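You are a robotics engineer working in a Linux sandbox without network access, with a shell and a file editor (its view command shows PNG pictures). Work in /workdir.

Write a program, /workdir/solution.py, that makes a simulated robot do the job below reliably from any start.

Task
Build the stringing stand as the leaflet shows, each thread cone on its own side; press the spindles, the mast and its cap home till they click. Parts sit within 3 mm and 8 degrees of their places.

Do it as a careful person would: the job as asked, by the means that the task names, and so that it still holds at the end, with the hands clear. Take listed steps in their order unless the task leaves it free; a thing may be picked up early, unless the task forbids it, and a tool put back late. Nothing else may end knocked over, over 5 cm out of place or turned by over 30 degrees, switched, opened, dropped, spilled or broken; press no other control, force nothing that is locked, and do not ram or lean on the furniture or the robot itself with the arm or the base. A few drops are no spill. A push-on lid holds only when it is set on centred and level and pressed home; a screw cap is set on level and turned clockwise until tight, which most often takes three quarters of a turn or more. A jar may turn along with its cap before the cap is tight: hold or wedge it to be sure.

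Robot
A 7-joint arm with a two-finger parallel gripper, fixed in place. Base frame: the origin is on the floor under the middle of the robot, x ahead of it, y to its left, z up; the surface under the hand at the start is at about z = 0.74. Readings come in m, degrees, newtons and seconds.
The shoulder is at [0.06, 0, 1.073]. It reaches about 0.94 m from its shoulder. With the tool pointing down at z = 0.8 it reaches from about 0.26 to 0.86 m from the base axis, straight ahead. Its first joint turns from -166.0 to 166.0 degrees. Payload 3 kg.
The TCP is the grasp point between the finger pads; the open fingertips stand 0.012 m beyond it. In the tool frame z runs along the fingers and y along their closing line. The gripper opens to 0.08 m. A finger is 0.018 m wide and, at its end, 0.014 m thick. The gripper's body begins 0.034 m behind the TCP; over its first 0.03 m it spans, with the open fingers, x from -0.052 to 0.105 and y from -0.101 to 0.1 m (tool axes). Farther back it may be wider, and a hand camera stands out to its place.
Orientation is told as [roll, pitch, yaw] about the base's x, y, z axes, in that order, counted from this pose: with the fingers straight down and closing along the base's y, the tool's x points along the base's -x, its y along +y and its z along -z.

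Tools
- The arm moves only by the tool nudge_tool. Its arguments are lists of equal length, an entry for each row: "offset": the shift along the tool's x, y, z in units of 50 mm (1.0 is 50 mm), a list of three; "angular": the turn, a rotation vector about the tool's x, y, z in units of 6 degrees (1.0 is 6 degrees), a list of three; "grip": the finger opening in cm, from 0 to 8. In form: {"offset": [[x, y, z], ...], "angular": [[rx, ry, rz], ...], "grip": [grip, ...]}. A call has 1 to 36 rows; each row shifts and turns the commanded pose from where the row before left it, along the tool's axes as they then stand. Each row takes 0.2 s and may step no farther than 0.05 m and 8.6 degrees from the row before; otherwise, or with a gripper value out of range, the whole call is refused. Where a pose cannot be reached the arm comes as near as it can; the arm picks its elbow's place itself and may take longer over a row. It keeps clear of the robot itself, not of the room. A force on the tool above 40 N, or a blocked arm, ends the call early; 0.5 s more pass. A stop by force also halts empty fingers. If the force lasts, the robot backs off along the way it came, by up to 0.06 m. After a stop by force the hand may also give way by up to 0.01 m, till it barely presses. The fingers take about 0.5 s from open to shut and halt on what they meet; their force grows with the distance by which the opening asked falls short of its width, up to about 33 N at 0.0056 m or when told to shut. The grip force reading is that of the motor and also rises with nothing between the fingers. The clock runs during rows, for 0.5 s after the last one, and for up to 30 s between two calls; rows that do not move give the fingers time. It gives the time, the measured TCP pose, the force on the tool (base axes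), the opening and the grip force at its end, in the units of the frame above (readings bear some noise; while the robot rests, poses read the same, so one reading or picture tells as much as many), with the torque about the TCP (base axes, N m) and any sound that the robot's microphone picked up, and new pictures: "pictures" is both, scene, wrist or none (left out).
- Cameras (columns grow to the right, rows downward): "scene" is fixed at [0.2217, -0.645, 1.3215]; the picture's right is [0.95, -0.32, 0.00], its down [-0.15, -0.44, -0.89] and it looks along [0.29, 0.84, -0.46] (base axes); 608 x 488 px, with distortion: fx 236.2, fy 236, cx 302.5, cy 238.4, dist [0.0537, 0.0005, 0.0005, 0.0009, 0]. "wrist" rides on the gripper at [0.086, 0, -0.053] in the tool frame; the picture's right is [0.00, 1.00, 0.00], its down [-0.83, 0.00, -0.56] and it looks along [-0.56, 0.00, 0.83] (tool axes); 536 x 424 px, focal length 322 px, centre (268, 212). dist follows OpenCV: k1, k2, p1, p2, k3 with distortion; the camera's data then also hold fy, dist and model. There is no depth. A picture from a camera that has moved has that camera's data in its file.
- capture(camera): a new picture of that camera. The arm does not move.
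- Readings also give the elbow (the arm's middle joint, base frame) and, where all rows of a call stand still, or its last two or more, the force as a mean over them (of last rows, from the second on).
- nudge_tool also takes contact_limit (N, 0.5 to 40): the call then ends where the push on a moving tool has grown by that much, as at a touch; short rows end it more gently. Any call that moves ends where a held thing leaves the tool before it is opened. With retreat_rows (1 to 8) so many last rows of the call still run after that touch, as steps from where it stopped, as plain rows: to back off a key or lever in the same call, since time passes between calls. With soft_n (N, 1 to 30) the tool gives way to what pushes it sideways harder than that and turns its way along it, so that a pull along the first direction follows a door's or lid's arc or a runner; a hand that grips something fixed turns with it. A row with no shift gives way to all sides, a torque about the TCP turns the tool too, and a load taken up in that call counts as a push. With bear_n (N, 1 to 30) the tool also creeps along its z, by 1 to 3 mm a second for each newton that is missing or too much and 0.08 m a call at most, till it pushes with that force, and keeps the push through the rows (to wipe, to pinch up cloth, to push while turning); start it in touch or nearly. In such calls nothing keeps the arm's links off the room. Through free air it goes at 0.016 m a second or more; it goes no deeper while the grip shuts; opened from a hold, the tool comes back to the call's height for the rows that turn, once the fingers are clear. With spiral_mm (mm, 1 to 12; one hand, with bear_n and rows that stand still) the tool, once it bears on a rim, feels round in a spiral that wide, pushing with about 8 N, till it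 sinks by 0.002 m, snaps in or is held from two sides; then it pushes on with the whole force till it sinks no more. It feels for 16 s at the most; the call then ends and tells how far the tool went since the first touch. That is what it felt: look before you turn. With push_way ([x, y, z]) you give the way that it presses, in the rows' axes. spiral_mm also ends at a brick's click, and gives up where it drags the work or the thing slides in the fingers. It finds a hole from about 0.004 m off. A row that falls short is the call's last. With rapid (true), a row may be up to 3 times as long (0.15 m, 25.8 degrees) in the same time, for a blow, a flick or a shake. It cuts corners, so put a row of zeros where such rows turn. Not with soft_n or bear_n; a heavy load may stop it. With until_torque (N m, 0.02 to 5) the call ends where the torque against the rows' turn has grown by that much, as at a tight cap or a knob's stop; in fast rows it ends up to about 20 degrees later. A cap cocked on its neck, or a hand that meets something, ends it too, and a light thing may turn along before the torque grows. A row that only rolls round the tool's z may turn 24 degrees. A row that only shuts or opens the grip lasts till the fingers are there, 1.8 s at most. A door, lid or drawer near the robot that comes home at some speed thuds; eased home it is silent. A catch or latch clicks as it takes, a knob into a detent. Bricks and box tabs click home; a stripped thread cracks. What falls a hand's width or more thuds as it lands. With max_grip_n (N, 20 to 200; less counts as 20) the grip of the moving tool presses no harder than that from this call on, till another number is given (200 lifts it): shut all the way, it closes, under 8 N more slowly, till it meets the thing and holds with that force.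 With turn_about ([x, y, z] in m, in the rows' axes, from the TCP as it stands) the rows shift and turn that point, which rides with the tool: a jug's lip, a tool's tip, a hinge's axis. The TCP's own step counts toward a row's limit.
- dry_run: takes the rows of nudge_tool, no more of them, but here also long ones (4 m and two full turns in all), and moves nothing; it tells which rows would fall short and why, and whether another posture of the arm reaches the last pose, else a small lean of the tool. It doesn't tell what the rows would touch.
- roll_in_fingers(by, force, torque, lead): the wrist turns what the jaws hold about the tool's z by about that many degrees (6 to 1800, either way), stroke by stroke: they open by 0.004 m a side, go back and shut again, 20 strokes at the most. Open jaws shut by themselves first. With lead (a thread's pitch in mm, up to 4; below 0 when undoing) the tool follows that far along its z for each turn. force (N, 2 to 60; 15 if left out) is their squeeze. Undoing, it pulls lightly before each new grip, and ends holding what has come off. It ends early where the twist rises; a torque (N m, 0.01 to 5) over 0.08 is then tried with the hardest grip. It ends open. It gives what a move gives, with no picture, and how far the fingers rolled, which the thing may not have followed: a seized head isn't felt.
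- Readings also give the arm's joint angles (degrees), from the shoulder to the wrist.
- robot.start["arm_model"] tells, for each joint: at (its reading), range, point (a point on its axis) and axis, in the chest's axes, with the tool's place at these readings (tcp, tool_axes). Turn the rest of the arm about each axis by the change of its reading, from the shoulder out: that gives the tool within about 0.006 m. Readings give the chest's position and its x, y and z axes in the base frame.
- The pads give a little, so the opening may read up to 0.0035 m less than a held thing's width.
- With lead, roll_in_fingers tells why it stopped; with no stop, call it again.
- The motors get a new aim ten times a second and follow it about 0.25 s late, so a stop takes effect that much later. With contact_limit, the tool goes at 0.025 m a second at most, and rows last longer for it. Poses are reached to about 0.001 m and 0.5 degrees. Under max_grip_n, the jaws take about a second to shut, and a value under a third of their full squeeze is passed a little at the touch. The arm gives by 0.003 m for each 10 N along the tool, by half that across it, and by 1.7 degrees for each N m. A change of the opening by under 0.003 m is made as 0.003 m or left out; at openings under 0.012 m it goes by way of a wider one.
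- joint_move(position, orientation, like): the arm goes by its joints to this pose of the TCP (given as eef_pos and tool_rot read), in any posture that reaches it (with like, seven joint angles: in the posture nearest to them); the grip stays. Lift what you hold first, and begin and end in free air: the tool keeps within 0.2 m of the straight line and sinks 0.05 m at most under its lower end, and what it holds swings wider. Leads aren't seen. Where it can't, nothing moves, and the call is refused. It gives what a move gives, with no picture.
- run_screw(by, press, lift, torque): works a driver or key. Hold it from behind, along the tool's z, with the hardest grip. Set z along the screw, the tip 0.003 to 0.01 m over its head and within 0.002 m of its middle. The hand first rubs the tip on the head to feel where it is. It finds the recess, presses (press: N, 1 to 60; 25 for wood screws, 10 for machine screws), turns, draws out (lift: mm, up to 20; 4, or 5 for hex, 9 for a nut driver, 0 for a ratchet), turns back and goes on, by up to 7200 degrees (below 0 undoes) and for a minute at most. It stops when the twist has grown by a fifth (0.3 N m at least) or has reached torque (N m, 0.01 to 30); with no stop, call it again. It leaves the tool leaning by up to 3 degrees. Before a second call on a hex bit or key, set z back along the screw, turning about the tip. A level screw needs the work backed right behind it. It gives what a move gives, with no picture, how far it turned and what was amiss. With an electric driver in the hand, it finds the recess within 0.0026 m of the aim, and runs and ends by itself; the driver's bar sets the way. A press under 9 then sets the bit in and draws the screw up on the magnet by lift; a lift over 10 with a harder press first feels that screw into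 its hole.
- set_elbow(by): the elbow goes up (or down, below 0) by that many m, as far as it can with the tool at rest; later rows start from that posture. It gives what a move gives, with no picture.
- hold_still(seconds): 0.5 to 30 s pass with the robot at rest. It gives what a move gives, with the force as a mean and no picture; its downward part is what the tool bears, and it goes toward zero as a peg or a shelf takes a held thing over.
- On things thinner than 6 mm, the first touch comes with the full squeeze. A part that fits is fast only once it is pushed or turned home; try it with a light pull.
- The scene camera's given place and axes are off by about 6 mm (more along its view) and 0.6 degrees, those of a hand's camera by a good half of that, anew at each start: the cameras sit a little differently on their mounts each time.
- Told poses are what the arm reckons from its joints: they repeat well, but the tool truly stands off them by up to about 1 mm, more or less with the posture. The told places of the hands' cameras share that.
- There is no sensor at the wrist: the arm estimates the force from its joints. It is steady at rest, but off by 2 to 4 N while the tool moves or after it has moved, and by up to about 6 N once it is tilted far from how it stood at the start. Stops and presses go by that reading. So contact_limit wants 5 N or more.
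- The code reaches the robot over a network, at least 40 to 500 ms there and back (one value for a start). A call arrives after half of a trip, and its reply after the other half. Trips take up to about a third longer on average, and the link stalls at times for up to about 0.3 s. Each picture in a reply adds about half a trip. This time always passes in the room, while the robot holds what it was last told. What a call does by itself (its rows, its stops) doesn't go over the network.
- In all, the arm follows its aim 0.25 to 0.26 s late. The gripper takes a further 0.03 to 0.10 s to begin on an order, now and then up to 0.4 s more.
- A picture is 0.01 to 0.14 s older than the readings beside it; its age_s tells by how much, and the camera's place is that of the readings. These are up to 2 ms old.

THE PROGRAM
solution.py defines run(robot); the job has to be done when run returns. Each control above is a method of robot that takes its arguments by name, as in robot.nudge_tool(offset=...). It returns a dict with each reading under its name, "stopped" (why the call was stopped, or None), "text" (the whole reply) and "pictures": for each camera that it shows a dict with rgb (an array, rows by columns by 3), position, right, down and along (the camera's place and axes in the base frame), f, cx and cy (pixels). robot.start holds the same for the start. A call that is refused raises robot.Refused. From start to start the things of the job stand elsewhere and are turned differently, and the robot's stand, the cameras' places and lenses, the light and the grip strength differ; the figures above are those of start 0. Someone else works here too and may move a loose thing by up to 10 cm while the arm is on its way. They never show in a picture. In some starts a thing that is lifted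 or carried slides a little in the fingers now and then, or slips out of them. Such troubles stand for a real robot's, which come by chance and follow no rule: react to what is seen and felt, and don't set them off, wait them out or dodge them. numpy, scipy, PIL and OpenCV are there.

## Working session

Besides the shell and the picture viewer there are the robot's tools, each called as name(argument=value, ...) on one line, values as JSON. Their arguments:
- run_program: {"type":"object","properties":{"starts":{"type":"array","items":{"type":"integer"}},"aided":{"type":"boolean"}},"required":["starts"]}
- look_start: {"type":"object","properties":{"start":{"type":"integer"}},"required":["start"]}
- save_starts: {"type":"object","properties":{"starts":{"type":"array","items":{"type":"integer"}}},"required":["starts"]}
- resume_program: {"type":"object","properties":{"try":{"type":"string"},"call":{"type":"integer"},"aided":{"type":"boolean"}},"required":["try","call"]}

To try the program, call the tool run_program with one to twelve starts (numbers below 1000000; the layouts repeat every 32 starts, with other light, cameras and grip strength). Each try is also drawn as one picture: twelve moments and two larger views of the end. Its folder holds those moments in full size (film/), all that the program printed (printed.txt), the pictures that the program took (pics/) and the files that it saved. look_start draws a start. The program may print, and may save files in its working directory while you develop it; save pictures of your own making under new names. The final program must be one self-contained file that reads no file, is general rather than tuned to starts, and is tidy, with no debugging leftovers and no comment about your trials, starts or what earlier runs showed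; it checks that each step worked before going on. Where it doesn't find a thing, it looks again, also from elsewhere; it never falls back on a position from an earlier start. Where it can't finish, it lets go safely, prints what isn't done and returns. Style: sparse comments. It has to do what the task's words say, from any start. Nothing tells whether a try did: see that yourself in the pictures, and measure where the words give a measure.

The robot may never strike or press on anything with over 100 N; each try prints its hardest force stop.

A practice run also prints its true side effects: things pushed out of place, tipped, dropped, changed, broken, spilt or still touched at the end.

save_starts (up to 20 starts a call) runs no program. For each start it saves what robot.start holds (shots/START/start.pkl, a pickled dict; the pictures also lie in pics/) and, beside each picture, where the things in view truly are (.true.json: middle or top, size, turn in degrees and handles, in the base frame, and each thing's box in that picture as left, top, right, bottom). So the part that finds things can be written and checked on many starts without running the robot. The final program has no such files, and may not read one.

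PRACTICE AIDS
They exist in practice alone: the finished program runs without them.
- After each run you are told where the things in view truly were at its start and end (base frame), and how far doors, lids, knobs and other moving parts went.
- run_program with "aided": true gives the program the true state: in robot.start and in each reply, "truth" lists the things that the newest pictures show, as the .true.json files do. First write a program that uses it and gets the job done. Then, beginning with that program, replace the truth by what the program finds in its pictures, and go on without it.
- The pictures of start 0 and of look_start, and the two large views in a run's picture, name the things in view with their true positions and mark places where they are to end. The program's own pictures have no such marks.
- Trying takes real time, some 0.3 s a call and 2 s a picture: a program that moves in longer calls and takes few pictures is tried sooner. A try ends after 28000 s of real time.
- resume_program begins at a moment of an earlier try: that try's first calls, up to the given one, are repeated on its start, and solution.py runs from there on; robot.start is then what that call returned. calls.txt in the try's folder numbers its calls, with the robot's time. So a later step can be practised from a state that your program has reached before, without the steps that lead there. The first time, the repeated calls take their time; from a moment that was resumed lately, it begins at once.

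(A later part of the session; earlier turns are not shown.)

run_program(starts=[214,215,216,217,218,219,220,221,222,223,224,225])

```text
start 214: the program ran to its end; ended at 1225 s after 507 calls; force stops 0; side effects: none; picture: runs/054_start214/film.png
truly, at the start (base frame, m): stringing stand base middle [0.438, -0.057, 0.753], turned -82.0 degrees; cone seat middle [0.59, 0.162, 0.751], turned 124.0 degrees; lime thread cone middle [0.622, 0.039, 0.798], turned 66.0 degrees; cone seat middle [0.407, 0.147, 0.751], turned 141.0 degrees; violet thread cone middle [0.785, 0.221, 0.798], turned 111.0 degrees; thread guide arm middle [0.56, -0.187, 0.746], turned -91.0 degrees; small bead cup middle [0.686, 0.263, 0.753], turned -77.0 degrees; cone spindle middle [0.659, -0.1, 0.803], turned -76.0 degrees; cone spindle middle [0.672, -0.153, 0.803], turned -76.0 degrees; square mast middle [0.685, -0.207, 0.85], turned -76.0 degrees; mast cap middle [0.619, -0.351, 0.75], turned -142.0 degrees; spindle block middle [0.672, -0.153, 0.754], turned -76.0 degrees
truly, at the end (base frame, m): stringing stand base middle [0.435, -0.216, 0.753], turned -82.0 degrees; lime thread cone middle [0.445, -0.144, 0.835], turned 41.0 degrees; violet thread cone middle [0.464, -0.283, 0.835], turned -13.0 degrees; thread guide arm middle [0.455, -0.214, 0.932], turned 98.0 degrees; small bead cup middle [0.4, -0.221, 0.761], turned -162.0 degrees; square mast middle [0.455, -0.213, 0.849], turned -82.0 degrees; mast cap middle [0.455, -0.213, 0.948], turned 124.0 degrees
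Trying again: guide arm (it slipped in the fingers)
Trying again: guide arm (it slipped in the fingers)
Trying again: mast cap (it slipped in the fingers)
The stand is built.

start 215: the program ran to its end; ended at 496 s after 263 calls; force stops 0; side effects: none; picture: runs/054_start215/film.png
truly, at the start (base frame, m): stringing stand base middle [0.658, -0.05, 0.753], turned -100.0 degrees; cone seat middle [0.487, 0.159, 0.751], turned 103.0 degrees; lime thread cone middle [0.576, 0.14, 0.798], turned 177.0 degrees; cone seat middle [0.448, 0.011, 0.751], turned 131.0 degrees; violet thread cone middle [0.486, 0.314, 0.798], turned -139.0 degrees; thread guide arm middle [0.442, -0.167, 0.746], turned -166.0 degrees; small bead cup middle [0.632, 0.334, 0.753], turned 29.0 degrees; cone spindle middle [0.639, -0.275, 0.803], turned -71.0 degrees; cone spindle middle [0.657, -0.327, 0.803], turned -71.0 degrees; square mast middle [0.675, -0.379, 0.85], turned -71.0 degrees; mast cap middle [0.834, -0.344, 0.75], turned -90.0 degrees; spindle block middle [0.657, -0.327, 0.754], turned -71.0 degrees
truly, at the end (base frame, m): stringing stand base middle [0.658, -0.05, 0.753], turned -100.0 degrees; cone seat middle [0.667, -0.122, 0.777], turned 17.0 degrees; lime thread cone middle [0.691, 0.016, 0.835], turned 163.0 degrees; cone seat middle [0.691, 0.016, 0.777], turned 126.0 degrees; violet thread cone middle [0.668, -0.122, 0.835], turned -163.0 degrees; thread guide arm middle [0.678, -0.053, 0.932], turned -100.0 degrees; small bead cup middle [0.624, -0.043, 0.761], turned -83.0 degrees; square mast middle [0.678, -0.053, 0.849], turned -100.0 degrees; mast cap middle [0.678, -0.053, 0.948], turned -173.0 degrees
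The stand is built.

start 216: the program ran to its end; ended at 544 s after 264 calls; force stops 0; side effects: none; picture: runs/054_start216/film.png
truly, at the start (base frame, m): stringing stand base middle [0.604, -0.127, 0.753], turned -94.0 degrees; cone seat middle [0.364, -0.212, 0.751], turned -39.0 degrees; lime thread cone middle [0.789, 0.122, 0.798], turned -84.0 degrees; cone seat middle [0.536, 0.077, 0.751], turned 84.0 degrees; violet thread cone middle [0.36, -0.068, 0.798], turned -50.0 degrees; thread guide arm middle [0.736, -0.305, 0.746], turned 97.0 degrees; small bead cup middle [0.647, 0.169, 0.753], turned 170.0 degrees; cone spindle middle [0.649, -0.369, 0.803], turned -92.0 degrees; cone spindle middle [0.647, -0.424, 0.803], turned -92.0 degrees; square mast middle [0.645, -0.479, 0.85], turned -92.0 degrees; mast cap middle [0.608, -0.298, 0.75], turned -54.0 degrees
truly, at the end (base frame, m): stringing stand base middle [0.604, -0.127, 0.753], turned -94.0 degrees; cone seat middle [0.619, -0.198, 0.777], turned -30.0 degrees; lime thread cone middle [0.629, -0.059, 0.835], turned -153.0 degrees; cone seat middle [0.629, -0.058, 0.777], turned 51.0 degrees; violet thread cone middle [0.618, -0.199, 0.835], turned -74.0 degrees; thread guide arm middle [0.624, -0.129, 0.932], turned -94.0 degrees; small bead cup middle [0.569, -0.124, 0.761], turned 69.0 degrees; square mast middle [0.624, -0.128, 0.849], turned 175.0 degrees; mast cap middle [0.624, -0.128, 0.948], turned 78.0 degrees
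The stand is built.

start 217: the program ran to its end; ended at 550 s after 253 calls; force stops 0; side effects: none; picture: runs/054_start217/film.png
truly, at the start (base frame, m): stringing stand base middle [0.476, 0.445, 0.753], turned -46.0 degrees; cone seat middle [0.189, 0.627, 0.751], turned 5.0 degrees; lime thread cone middle [0.257, 0.53, 0.798], turned -8.0 degrees; cone seat middle [0.158, 0.77, 0.751], turned -153.0 degrees; violet thread cone middle [0.29, 0.718, 0.798], turned 96.0 degrees; thread guide arm middle [0.402, 0.273, 0.746], turned 176.0 degrees; small bead cup middle [0.515, 0.589, 0.753], turned -13.0 degrees; cone spindle middle [0.713, 0.439, 0.803], turned -50.0 degrees; cone spindle middle [0.748, 0.397, 0.803], turned -50.0 degrees; square mast middle [0.784, 0.355, 0.85], turned -50.0 degrees; mast cap middle [0.742, 0.272, 0.75], turned -141.0 degrees
truly, at the end (base frame, m): stringing stand base middle [0.476, 0.445, 0.753], turned -46.0 degrees; lime thread cone middle [0.442, 0.51, 0.835], turned -24.0 degrees; violet thread cone middle [0.54, 0.409, 0.835], turned 21.0 degrees; thread guide arm middle [0.49, 0.458, 0.932], turned -45.0 degrees; small bead cup middle [0.451, 0.421, 0.761], turned -163.0 degrees; square mast middle [0.49, 0.459, 0.849], turned 45.0 degrees; mast cap middle [0.49, 0.459, 0.948], turned -98.0 degrees
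The stand is built.

start 218: the program ran to its end; ended at 865 s after 341 calls; force stops 0; side effects: none; picture: runs/054_start218/film.png
truly, at the start (base frame, m): stringing stand base middle [0.473, 0.46, 0.753], turned -44.0 degrees; cone seat middle [0.514, 0.595, 0.751], turned 100.0 degrees; lime thread cone middle [0.321, 0.729, 0.798], turned -40.0 degrees; cone seat middle [0.359, 0.374, 0.751], turned -143.0 degrees; violet thread cone middle [0.26, 0.566, 0.798], turned 125.0 degrees; thread guide arm middle [0.597, 0.254, 0.746], turned 133.0 degrees; small bead cup middle [0.122, 0.7, 0.753], turned 91.0 degrees; cone spindle middle [0.668, 0.4, 0.803], turned -24.0 degrees; cone spindle middle [0.718, 0.377, 0.803], turned -24.0 degrees; square mast middle [0.768, 0.355, 0.85], turned -24.0 degrees; mast cap middle [0.605, 0.559, 0.75], turned 137.0 degrees
truly, at the end (base frame, m): stringing stand base middle [0.473, 0.46, 0.753], turned -44.0 degrees; cone seat middle [0.537, 0.425, 0.777], turned 174.0 degrees; lime thread cone middle [0.437, 0.523, 0.835], turned -141.0 degrees; cone seat middle [0.436, 0.523, 0.777], turned -146.0 degrees; violet thread cone middle [0.537, 0.425, 0.835], turned 126.0 degrees; thread guide arm middle [0.487, 0.475, 0.932], turned -44.0 degrees; small bead cup middle [0.449, 0.435, 0.761], turned -3.0 degrees; square mast middle [0.487, 0.474, 0.849], turned -134.0 degrees; mast cap middle [0.487, 0.474, 0.948], turned -101.0 degrees
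Trying again: violet cone (it is not where it was)
Trying again: violet cone (it is not where it was)
Trying again: bead cup (it slipped in the fingers)
The stand is built.

start 219: the program ran to its end; ended at 476 s after 258 calls; force stops 0; side effects: none; picture: runs/054_start219/film.png
truly, at the start (base frame, m): stringing stand base middle [0.57, -0.1, 0.753], turned -90.0 degrees; cone seat middle [0.655, 0.078, 0.751], turned 27.0 degrees; lime thread cone middle [0.366, 0.212, 0.798], turned -109.0 degrees; cone seat middle [0.686, -0.011, 0.751], turned -179.0 degrees; violet thread cone middle [0.521, 0.122, 0.798], turned 147.0 degrees; thread guide arm middle [0.392, -0.203, 0.746], turned 57.0 degrees; small bead cup middle [0.676, 0.226, 0.753], turned 155.0 degrees; cone spindle middle [0.613, -0.304, 0.803], turned -106.0 degrees; cone spindle middle [0.598, -0.356, 0.803], turned -106.0 degrees; square mast middle [0.583, -0.409, 0.85], turned -106.0 degrees; mast cap middle [0.648, -0.482, 0.75], turned 8.0 degrees; stringing stand leaflet middle [0.862, -0.028, 0.873], turned -83.0 degrees
truly, at the end (base frame, m): stringing stand base middle [0.57, -0.1, 0.753], turned -90.0 degrees; cone seat middle [0.59, -0.03, 0.777], turned -8.0 degrees; lime thread cone middle [0.592, -0.03, 0.835], turned -147.0 degrees; violet thread cone middle [0.59, -0.17, 0.835], turned 84.0 degrees; thread guide arm middle [0.591, -0.1, 0.932], turned 90.0 degrees; small bead cup middle [0.535, -0.1, 0.761], turned 54.0 degrees; square mast middle [0.59, -0.1, 0.849], turned -90.0 degrees; mast cap middle [0.59, -0.1, 0.948], turned 1.0 degrees
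Trying again: bead cup (it is not where it was)
The stand is built.

start 220: the program ran to its end; ended at 564 s after 259 calls; force stops 0; side effects: none; picture: runs/054_start220/film.png
truly, at the start (base frame, m): stringing stand base middle [0.439, 0.235, 0.753], turned 104.0 degrees; cone seat middle [0.552, 0.704, 0.751], turned 84.0 degrees; lime thread cone middle [0.285, 0.493, 0.798], turned -160.0 degrees; cone seat middle [0.381, 0.664, 0.751], turned -67.0 degrees; violet thread cone middle [0.496, 0.485, 0.798], turned 133.0 degrees; thread guide arm middle [0.771, 0.113, 0.746], turned -129.0 degrees; small bead cup middle [0.19, 0.61, 0.753], turned 151.0 degrees; cone spindle middle [0.642, 0.326, 0.803], turned -40.0 degrees; cone spindle middle [0.685, 0.291, 0.803], turned -40.0 degrees; square mast middle [0.727, 0.256, 0.85], turned -40.0 degrees; mast cap middle [0.715, 0.459, 0.75], turned 103.0 degrees
truly, at the end (base frame, m): stringing stand base middle [0.439, 0.235, 0.753], turned 104.0 degrees; cone seat middle [0.403, 0.298, 0.777], turned -63.0 degrees; lime thread cone middle [0.437, 0.162, 0.835], turned 157.0 degrees; cone seat middle [0.437, 0.162, 0.777], turned -162.0 degrees; violet thread cone middle [0.403, 0.298, 0.835], turned 125.0 degrees; thread guide arm middle [0.42, 0.229, 0.932], turned -76.0 degrees; small bead cup middle [0.474, 0.244, 0.761], turned 25.0 degrees; square mast middle [0.42, 0.23, 0.849], turned 14.0 degrees; mast cap middle [0.42, 0.23, 0.948], turned 11.0 degrees
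The stand is built.

start 221: the program ran to its end; ended at 641 s after 294 calls; force stops 0; side effects: none; picture: runs/054_start221/film.png
truly, at the start (base frame, m): stringing stand base middle [0.421, -0.227, 0.753], turned -3.0 degrees; cone seat middle [0.593, 0.084, 0.751], turned 137.0 degrees; lime thread cone middle [0.454, 0.106, 0.798], turned -102.0 degrees; cone seat middle [0.465, 0.013, 0.751], turned -118.0 degrees; violet thread cone middle [0.698, -0.113, 0.798], turned 41.0 degrees; thread guide arm middle [0.601, -0.421, 0.746], turned -102.0 degrees; small bead cup middle [0.619, 0.214, 0.753], turned 174.0 degrees; cone spindle middle [0.693, -0.341, 0.803], turned -84.0 degrees; cone spindle middle [0.699, -0.396, 0.803], turned -84.0 degrees; square mast middle [0.704, -0.45, 0.85], turned -84.0 degrees; mast cap middle [0.572, -0.035, 0.75], turned 163.0 degrees
truly, at the end (base frame, m): stringing stand base middle [0.421, -0.227, 0.753], turned -3.0 degrees; cone seat middle [0.352, -0.204, 0.777], turned 82.0 degrees; lime thread cone middle [0.353, -0.204, 0.835], turned -152.0 degrees; cone seat middle [0.492, -0.21, 0.777], turned -98.0 degrees; violet thread cone middle [0.493, -0.21, 0.835], turned 25.0 degrees; thread guide arm middle [0.422, -0.207, 0.932], turned -3.0 degrees; small bead cup middle [0.42, -0.262, 0.761], turned 11.0 degrees; square mast middle [0.422, -0.207, 0.849], turned 177.0 degrees; mast cap middle [0.422, -0.207, 0.948], turned 144.0 degrees; spindle block middle [0.699, -0.396, 0.754], turned -84.0 degrees
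Trying again: bead cup (it can't be brought there as it is held)
The stand is built.

start 222: the program ran to its end; ended at 472 s after 248 calls; force stops 0; side effects: none; picture: runs/054_start222/film.png
truly, at the start (base frame, m): stringing stand base middle [0.261, 0.41, 0.753], turned -50.0 degrees; cone seat middle [0.35, 0.524, 0.751], turned 65.0 degrees; lime thread cone middle [0.589, 0.497, 0.798], turned 61.0 degrees; cone seat middle [0.219, 0.795, 0.751], turned -180.0 degrees; violet thread cone middle [0.327, 0.744, 0.798], turned 64.0 degrees; thread guide arm middle [0.539, 0.319, 0.746], turned 127.0 degrees; small bead cup middle [0.469, 0.607, 0.753], turned 45.0 degrees; cone spindle middle [0.642, 0.422, 0.803], turned -58.0 degrees; cone spindle middle [0.671, 0.375, 0.803], turned -58.0 degrees; square mast middle [0.7, 0.328, 0.85], turned -58.0 degrees; mast cap middle [0.8, 0.417, 0.75], turned -8.0 degrees; spindle block middle [0.671, 0.375, 0.754], turned -58.0 degrees
truly, at the end (base frame, m): stringing stand base middle [0.261, 0.41, 0.753], turned -50.0 degrees; lime thread cone middle [0.233, 0.477, 0.835], turned 46.0 degrees; violet thread cone middle [0.322, 0.37, 0.835], turned -42.0 degrees; thread guide arm middle [0.277, 0.423, 0.932], turned 129.0 degrees; small bead cup middle [0.235, 0.388, 0.761], turned -29.0 degrees; square mast middle [0.277, 0.423, 0.849], turned 40.0 degrees; mast cap middle [0.277, 0.423, 0.948], turned -82.0 degrees
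The stand is built.

start 223: the program ran to its end; ended at 681 s after 288 calls; force stops 0; side effects: none; picture: runs/054_start223/film.png
truly, at the start (base frame, m): stringing stand base middle [0.651, 0.46, 0.753], turned 110.0 degrees; cone seat middle [0.385, 0.443, 0.751], turned -19.0 degrees; lime thread cone middle [0.504, 0.755, 0.798], turned -98.0 degrees; cone seat middle [0.32, 0.617, 0.751], turned -20.0 degrees; violet thread cone middle [0.471, 0.556, 0.798], turned 141.0 degrees; thread guide arm middle [0.542, 0.236, 0.746], turned -29.0 degrees; small bead cup middle [0.398, 0.691, 0.753], turned 108.0 degrees; cone spindle middle [0.747, 0.281, 0.803], turned -11.0 degrees; cone spindle middle [0.801, 0.271, 0.803], turned -11.0 degrees; square mast middle [0.855, 0.26, 0.85], turned -11.0 degrees; mast cap middle [0.721, 0.175, 0.75], turned 2.0 degrees
truly, at the end (base frame, m): stringing stand base middle [0.57, 0.438, 0.753], turned 88.0 degrees; lime thread cone middle [0.548, 0.368, 0.835], turned 96.0 degrees; violet thread cone middle [0.552, 0.51, 0.835], turned 139.0 degrees; thread guide arm middle [0.55, 0.439, 0.932], turned 88.0 degrees; small bead cup middle [0.606, 0.437, 0.761], turned 154.0 degrees; square mast middle [0.55, 0.439, 0.849], turned -92.0 degrees; mast cap middle [0.55, 0.439, 0.948], turned 48.0 degrees
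Trying again: spindle for the lime cone (it is not where it was)
The stand is built.

start 224: the program ran to its end; ended at 544 s after 269 calls; force stops 0; side effects: none; picture: runs/054_start224/film.png
truly, at the start (base frame, m): stringing stand base middle [0.532, 0.428, 0.753], turned 35.0 degrees; cone seat middle [0.422, 0.239, 0.751], turned -130.0 degrees; lime thread cone middle [0.418, 0.554, 0.798], turned 134.0 degrees; cone seat middle [0.268, 0.363, 0.751], turned 162.0 degrees; violet thread cone middle [0.468, 0.678, 0.798], turned 0.0 degrees; thread guide arm middle [0.699, 0.092, 0.746], turned -65.0 degrees; small bead cup middle [0.217, 0.615, 0.753], turned 33.0 degrees; cone spindle middle [0.681, 0.312, 0.803], turned -27.0 degrees; cone spindle middle [0.73, 0.288, 0.803], turned -27.0 degrees; square mast middle [0.779, 0.263, 0.85], turned -27.0 degrees; mast cap middle [0.607, 0.248, 0.75], turned -69.0 degrees
truly, at the end (base frame, m): stringing stand base middle [0.532, 0.428, 0.753], turned 35.0 degrees; cone seat middle [0.578, 0.484, 0.777], turned -85.0 degrees; lime thread cone middle [0.463, 0.404, 0.835], turned 122.0 degrees; cone seat middle [0.463, 0.404, 0.777], turned 153.0 degrees; violet thread cone middle [0.578, 0.485, 0.835], turned -88.0 degrees; thread guide arm middle [0.521, 0.444, 0.932], turned 34.0 degrees; small bead cup middle [0.553, 0.399, 0.761], turned 2.0 degrees; square mast middle [0.521, 0.444, 0.849], turned -145.0 degrees; mast cap middle [0.521, 0.444, 0.948], turned -38.0 degrees; stringing stand leaflet middle [0.826, 0.493, 0.873], turned -46.0 degrees; spindle block middle [0.73, 0.288, 0.754], turned -27.0 degrees
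The stand is built.

start 225: the program ran to its end; ended at 530 s after 261 calls; force stops 0; side effects: none; picture: runs/054_start225/film.png
truly, at the start (base frame, m): stringing stand base middle [0.413, 0.42, 0.753], turned 87.0 degrees; cone seat middle [0.512, 0.608, 0.751], turned 144.0 degrees; lime thread cone middle [0.467, 0.799, 0.798], turned -106.0 degrees; cone seat middle [0.233, 0.618, 0.751], turned -130.0 degrees; violet thread cone middle [0.36, 0.67, 0.798], turned -1.0 degrees; thread guide arm middle [0.513, 0.185, 0.746], turned -79.0 degrees; small bead cup middle [0.076, 0.707, 0.753], turned 139.0 degrees; cone spindle middle [0.678, 0.361, 0.803], turned -48.0 degrees; cone spindle middle [0.714, 0.321, 0.803], turned -48.0 degrees; square mast middle [0.751, 0.28, 0.85], turned -48.0 degrees; mast cap middle [0.584, 0.489, 0.75], turned -127.0 degrees
truly, at the end (base frame, m): stringing stand base middle [0.413, 0.42, 0.753], turned 87.0 degrees; lime thread cone middle [0.39, 0.352, 0.835], turned 94.0 degrees; violet thread cone middle [0.397, 0.491, 0.835], turned -60.0 degrees; thread guide arm middle [0.394, 0.421, 0.932], turned -93.0 degrees; small bead cup middle [0.448, 0.419, 0.761], turned -35.0 degrees; square mast middle [0.393, 0.421, 0.849], turned -93.0 degrees; mast cap middle [0.393, 0.421, 0.948], turned -118.0 degrees
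Trying again: seat for the lime cone (it is not where it was)
The stand is built.
```

```bash
cd /workdir && cat > dev/check054.py <<'EOF'
import numpy as np
D={214:((.435,-.216,-82),(.445,-.144),(.464,-.283),(.455,-.214,98),(.4,-.221),(.455,-.213)),
215:((.658,-.05,-100),(.691,.016),(.668,-.122),(.678,-.053,-100),(.624,-.043),(.678,-.053)),
216:((.604,-.127,-94),(.629,-.059),(.618,-.199),(.624,-.129,-94),(.569,-.124),(.624,-.128)),
217:((.476,.445,-46),(.442,.51),(.54,.409),(.49,.458,-45),(.451,.421),(.49,.459)),
218:((.473,.46,-44),(.437,.523),(.537,.425),(.487,.475,-44),(.449,.435),(.487,.474)),
219:((.57,-.1,-90),(.592,-.03),(.59,-.17),(.591,-.1,90),(.535,-.1),(.59,-.1)),
220:((.439,.235,104),(.437,.162),(.403,.298),(.42,.229,-76),(.474,.244),(.42,.23)),
221:((.421,-.227,-3),(.353,-.204),(.493,-.21),(.422,-.207,-3),(.42,-.262),(.422,-.207)),
222:((.261,.41,-50),(.233,.477),(.322,.37),(.277,.423,129),(.235,.388),(.277,.423)),
223:((.57,.438,88),(.548,.368),(.552,.51),(.55,.439,88),(.606,.437),(.55,.439)),
224:((.532,.428,35),(.463,.404),(.578,.485),(.521,.444,34),(.553,.399),(.521,.444)),
225:((.413,.42,87),(.39,.352),(.397,.491),(.394,.421,-93),(.448,.419),(.393,.421))}
for s,(b,l,v,a,c,m) in D.items():
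    t=np.radians(b[2]); R=np.array([[np.cos(t),-np.sin(t)],[np.sin(t),np.cos(t)]])
    e=[1000*np.linalg.norm(R.T@(np.array(p[:2])-b[:2])-q) for p,q in zip((l,v,a,c,m),((-.07,.02),(.07,.02),(0,.02),(0,-.035),(0,.02)))]
    print(s,np.round(e,1),(a[2]-b[2]+90)%180-90)
EOF
python3 dev/check054.py; cmp solution.py runs/054_start225/solution.py && echo same
```

```text
214 [0.1 0.7 0.8 0.4 0.3] 0
215 [1.3 2.5 0.6 1.  0.6] 0
216 [0.5 1.3 0.6 0.6 0.4] 0
217 [0.8 1.1 1.  0.4 0.4] 1
218 [0.5 0.8 0.6 0.4 0.4] 0
219 [2. 0. 1. 0. 0.] 0
220 [0.5 0.4 1.2 1.2 0.4] 0
221 [1.1 1.3 0.1 0.8 0.1] 0
222 [1.8 1.  0.7 1.  0.7] -1
223 [0.9 1.4 0.3 1.  0.3] 0
224 [0.3 0.5 0.6 1.  0.6] -1
225 [1.1 0.3 1.  0.8 0.1] 0
same
```

View /workdir/runs/054_start214/film.png

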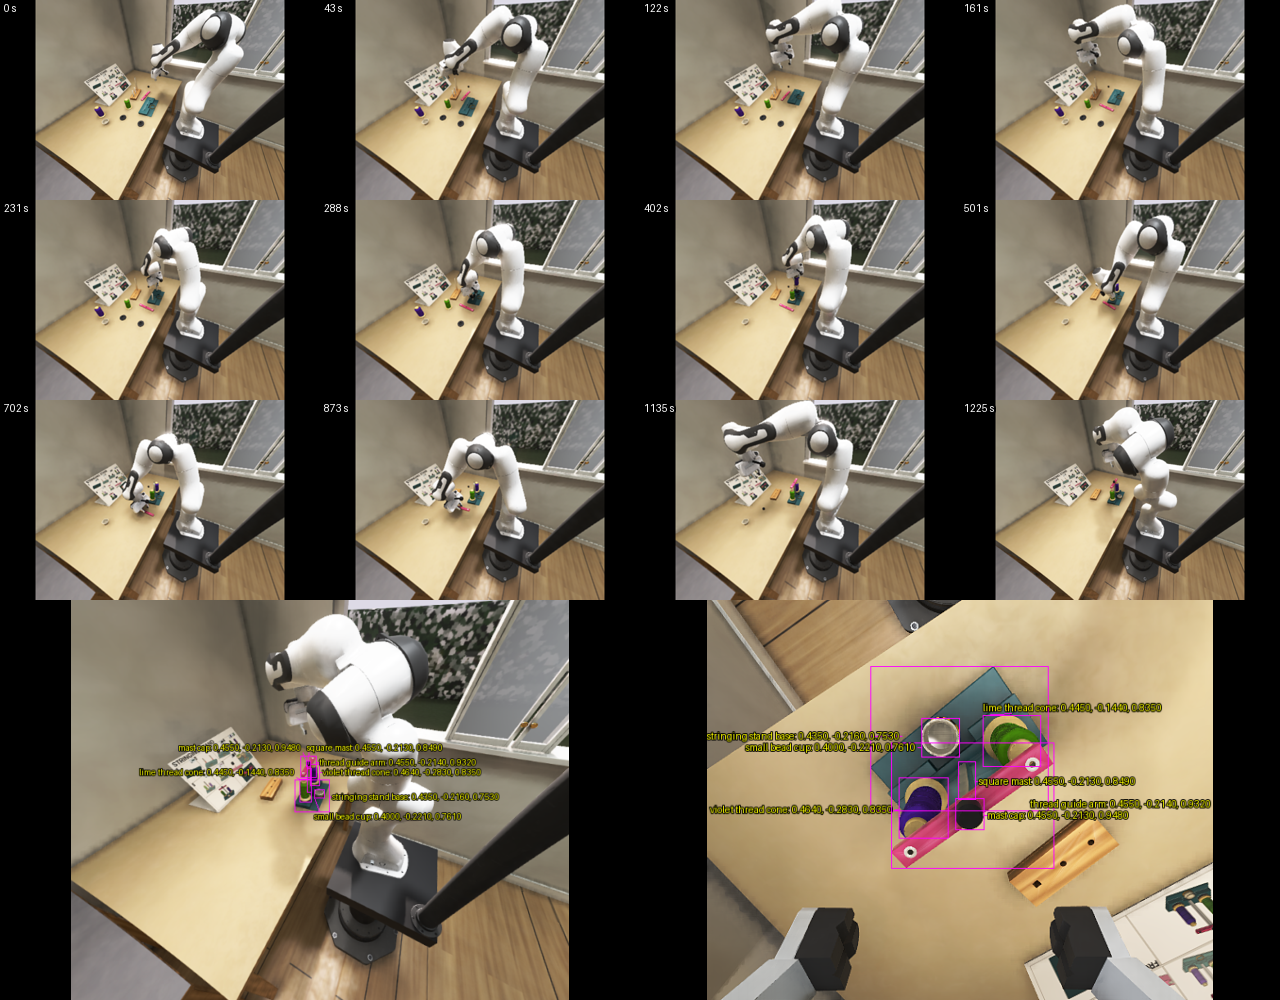

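View /workdir/runs/054_start223/film.png

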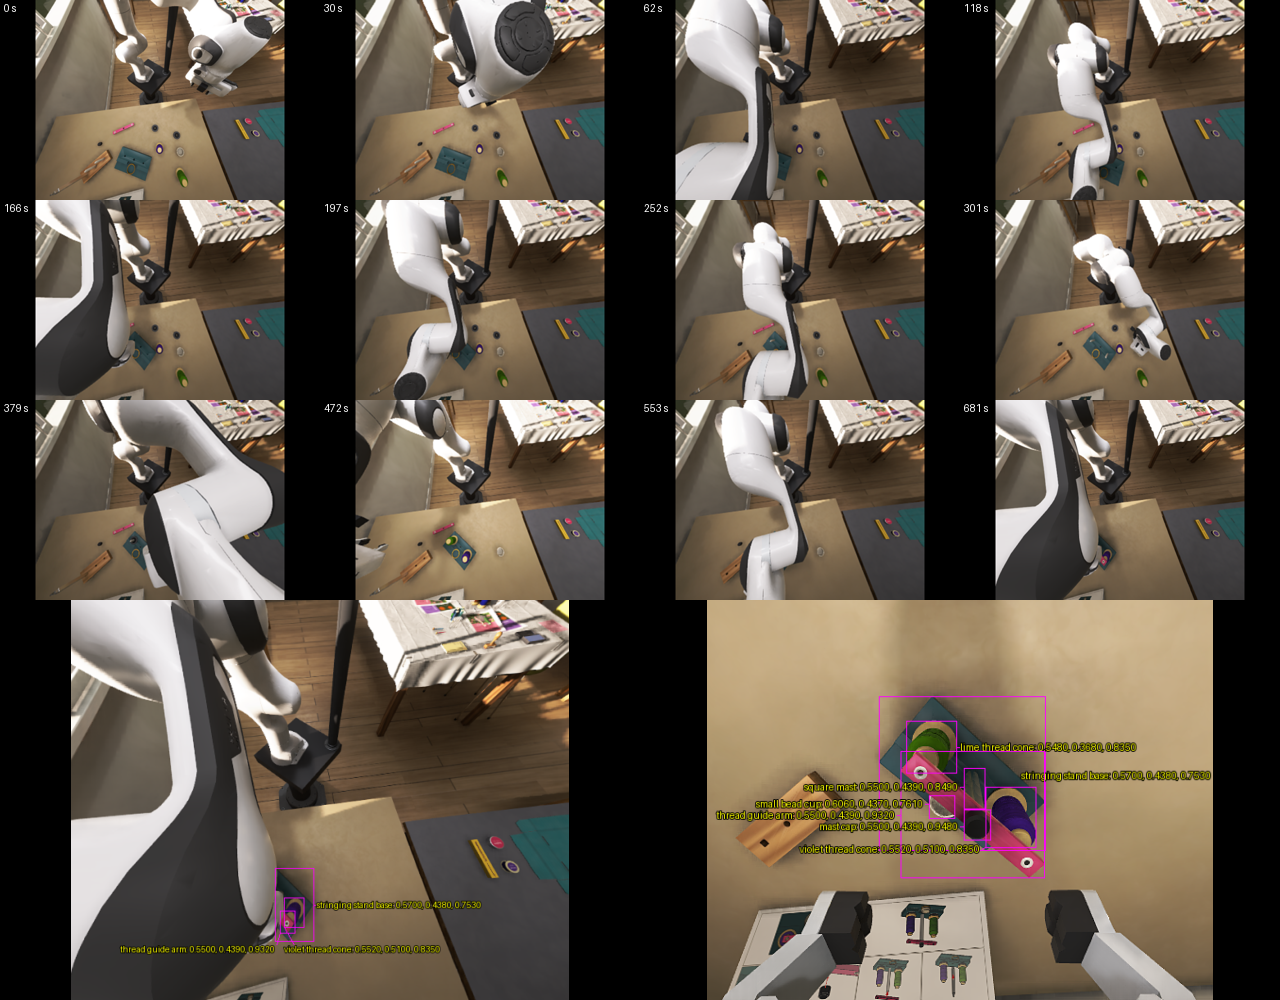

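```bash
cd /workdir && cat > dev/t_last.py <<'EOF'
import glob,cv2,numpy as np,sys
def pics(s):
    R=f'/workdir/runs/054_start{s}/'
    fs=sorted(glob.glob(R+'pics/*_wrist.png'))[1:]
    caps=[(int(l.split()[0]),float(l.split()[1])) for l in open(R+'calls.txt') if 'capture' in l]
    return list(zip(fs,caps))
def board(items,out,cols=10,w=150):
    ims=[]
    for f,(n,t) in items:
        im=cv2.resize((255*(cv2.imread(f)/255)**.7).astype(np.uint8)[::-1,::-1],(w,int(w*424/536)),interpolation=cv2.INTER_AREA)
        cv2.putText(im,f'{t:.0f}',(2,int(w*424/536)-4),0,.45,(0,0,255),1); ims.append(im)
    while len(ims)%cols: ims.append(ims[0]*0)
    cv2.imwrite(out,np.vstack([np.hstack(ims[i:i+cols]) for i in range(0,len(ims),cols)]))
a=pics(214); print(len(a))
board([p for p in a if 60<p[1][1]<130]+[p for p in a if p[1][1]>470],'/workdir/tmp/a.png',cols=12,w=135)
b=pics(223); c=pics(218); d=pics(221)
board([p for p in b if 60<p[1][1]<180][:10]+c[-30:]+d[-20:],'/workdir/tmp/b.png',cols=10,w=150)
EOF
python3 dev/t_last.py
```

```text
130
```

View /workdir/tmp/a.png

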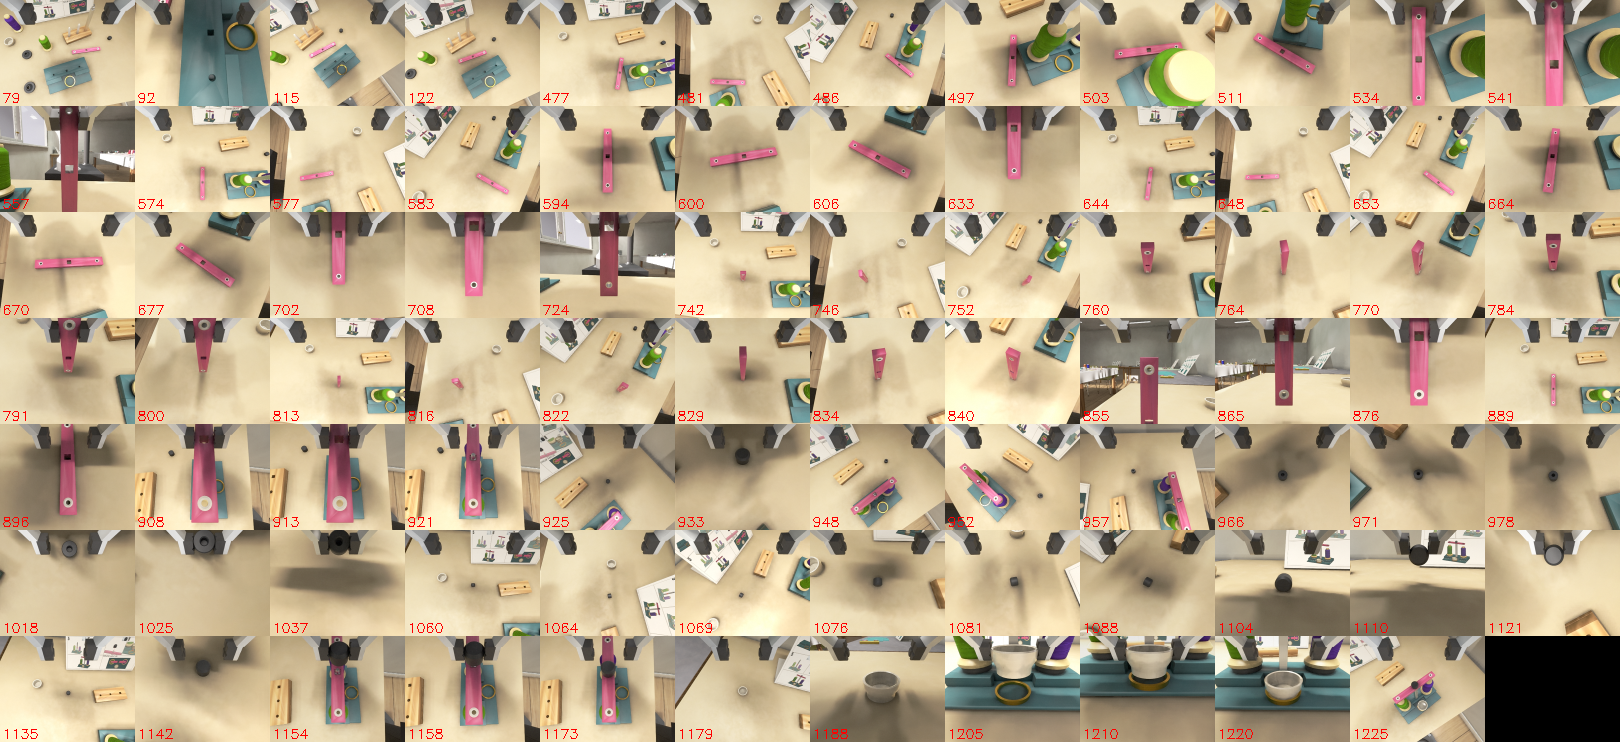

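View /workdir/tmp/b.png

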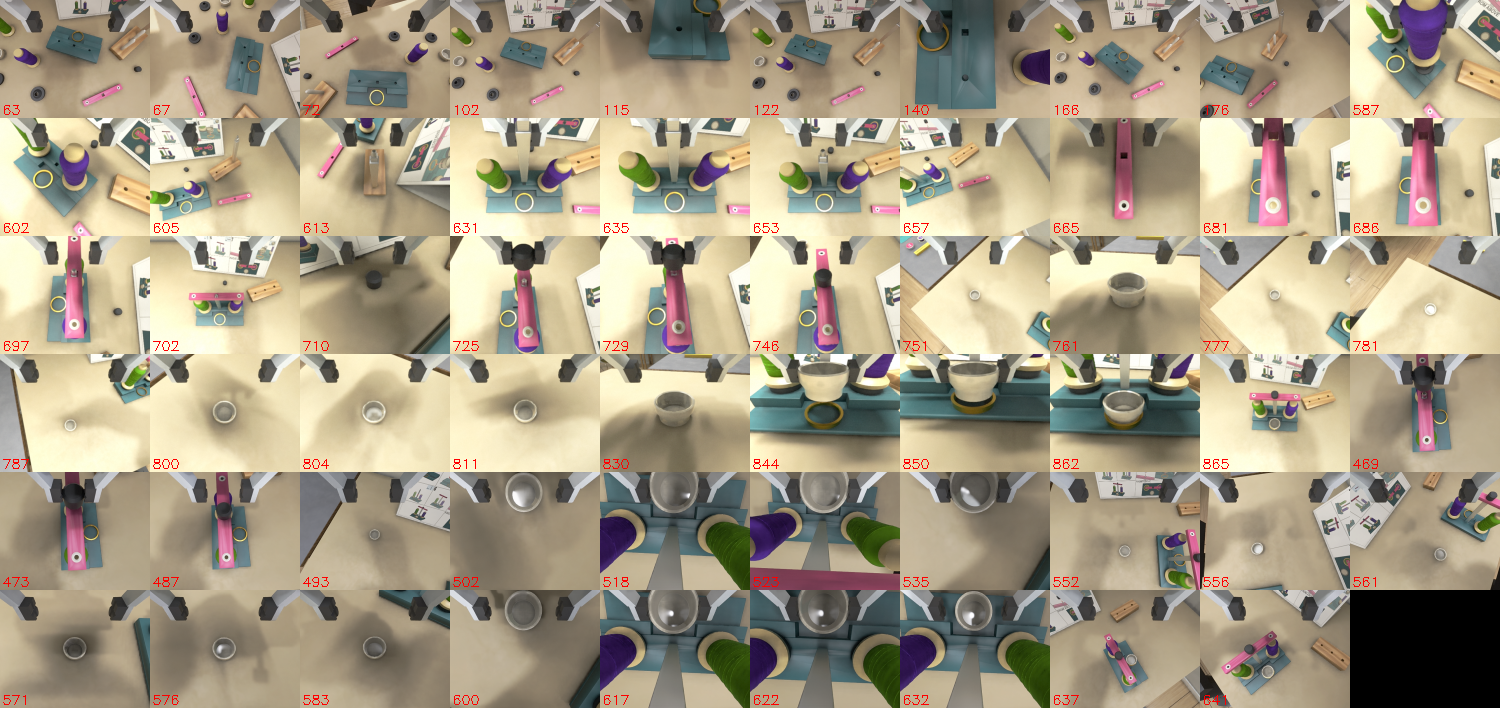

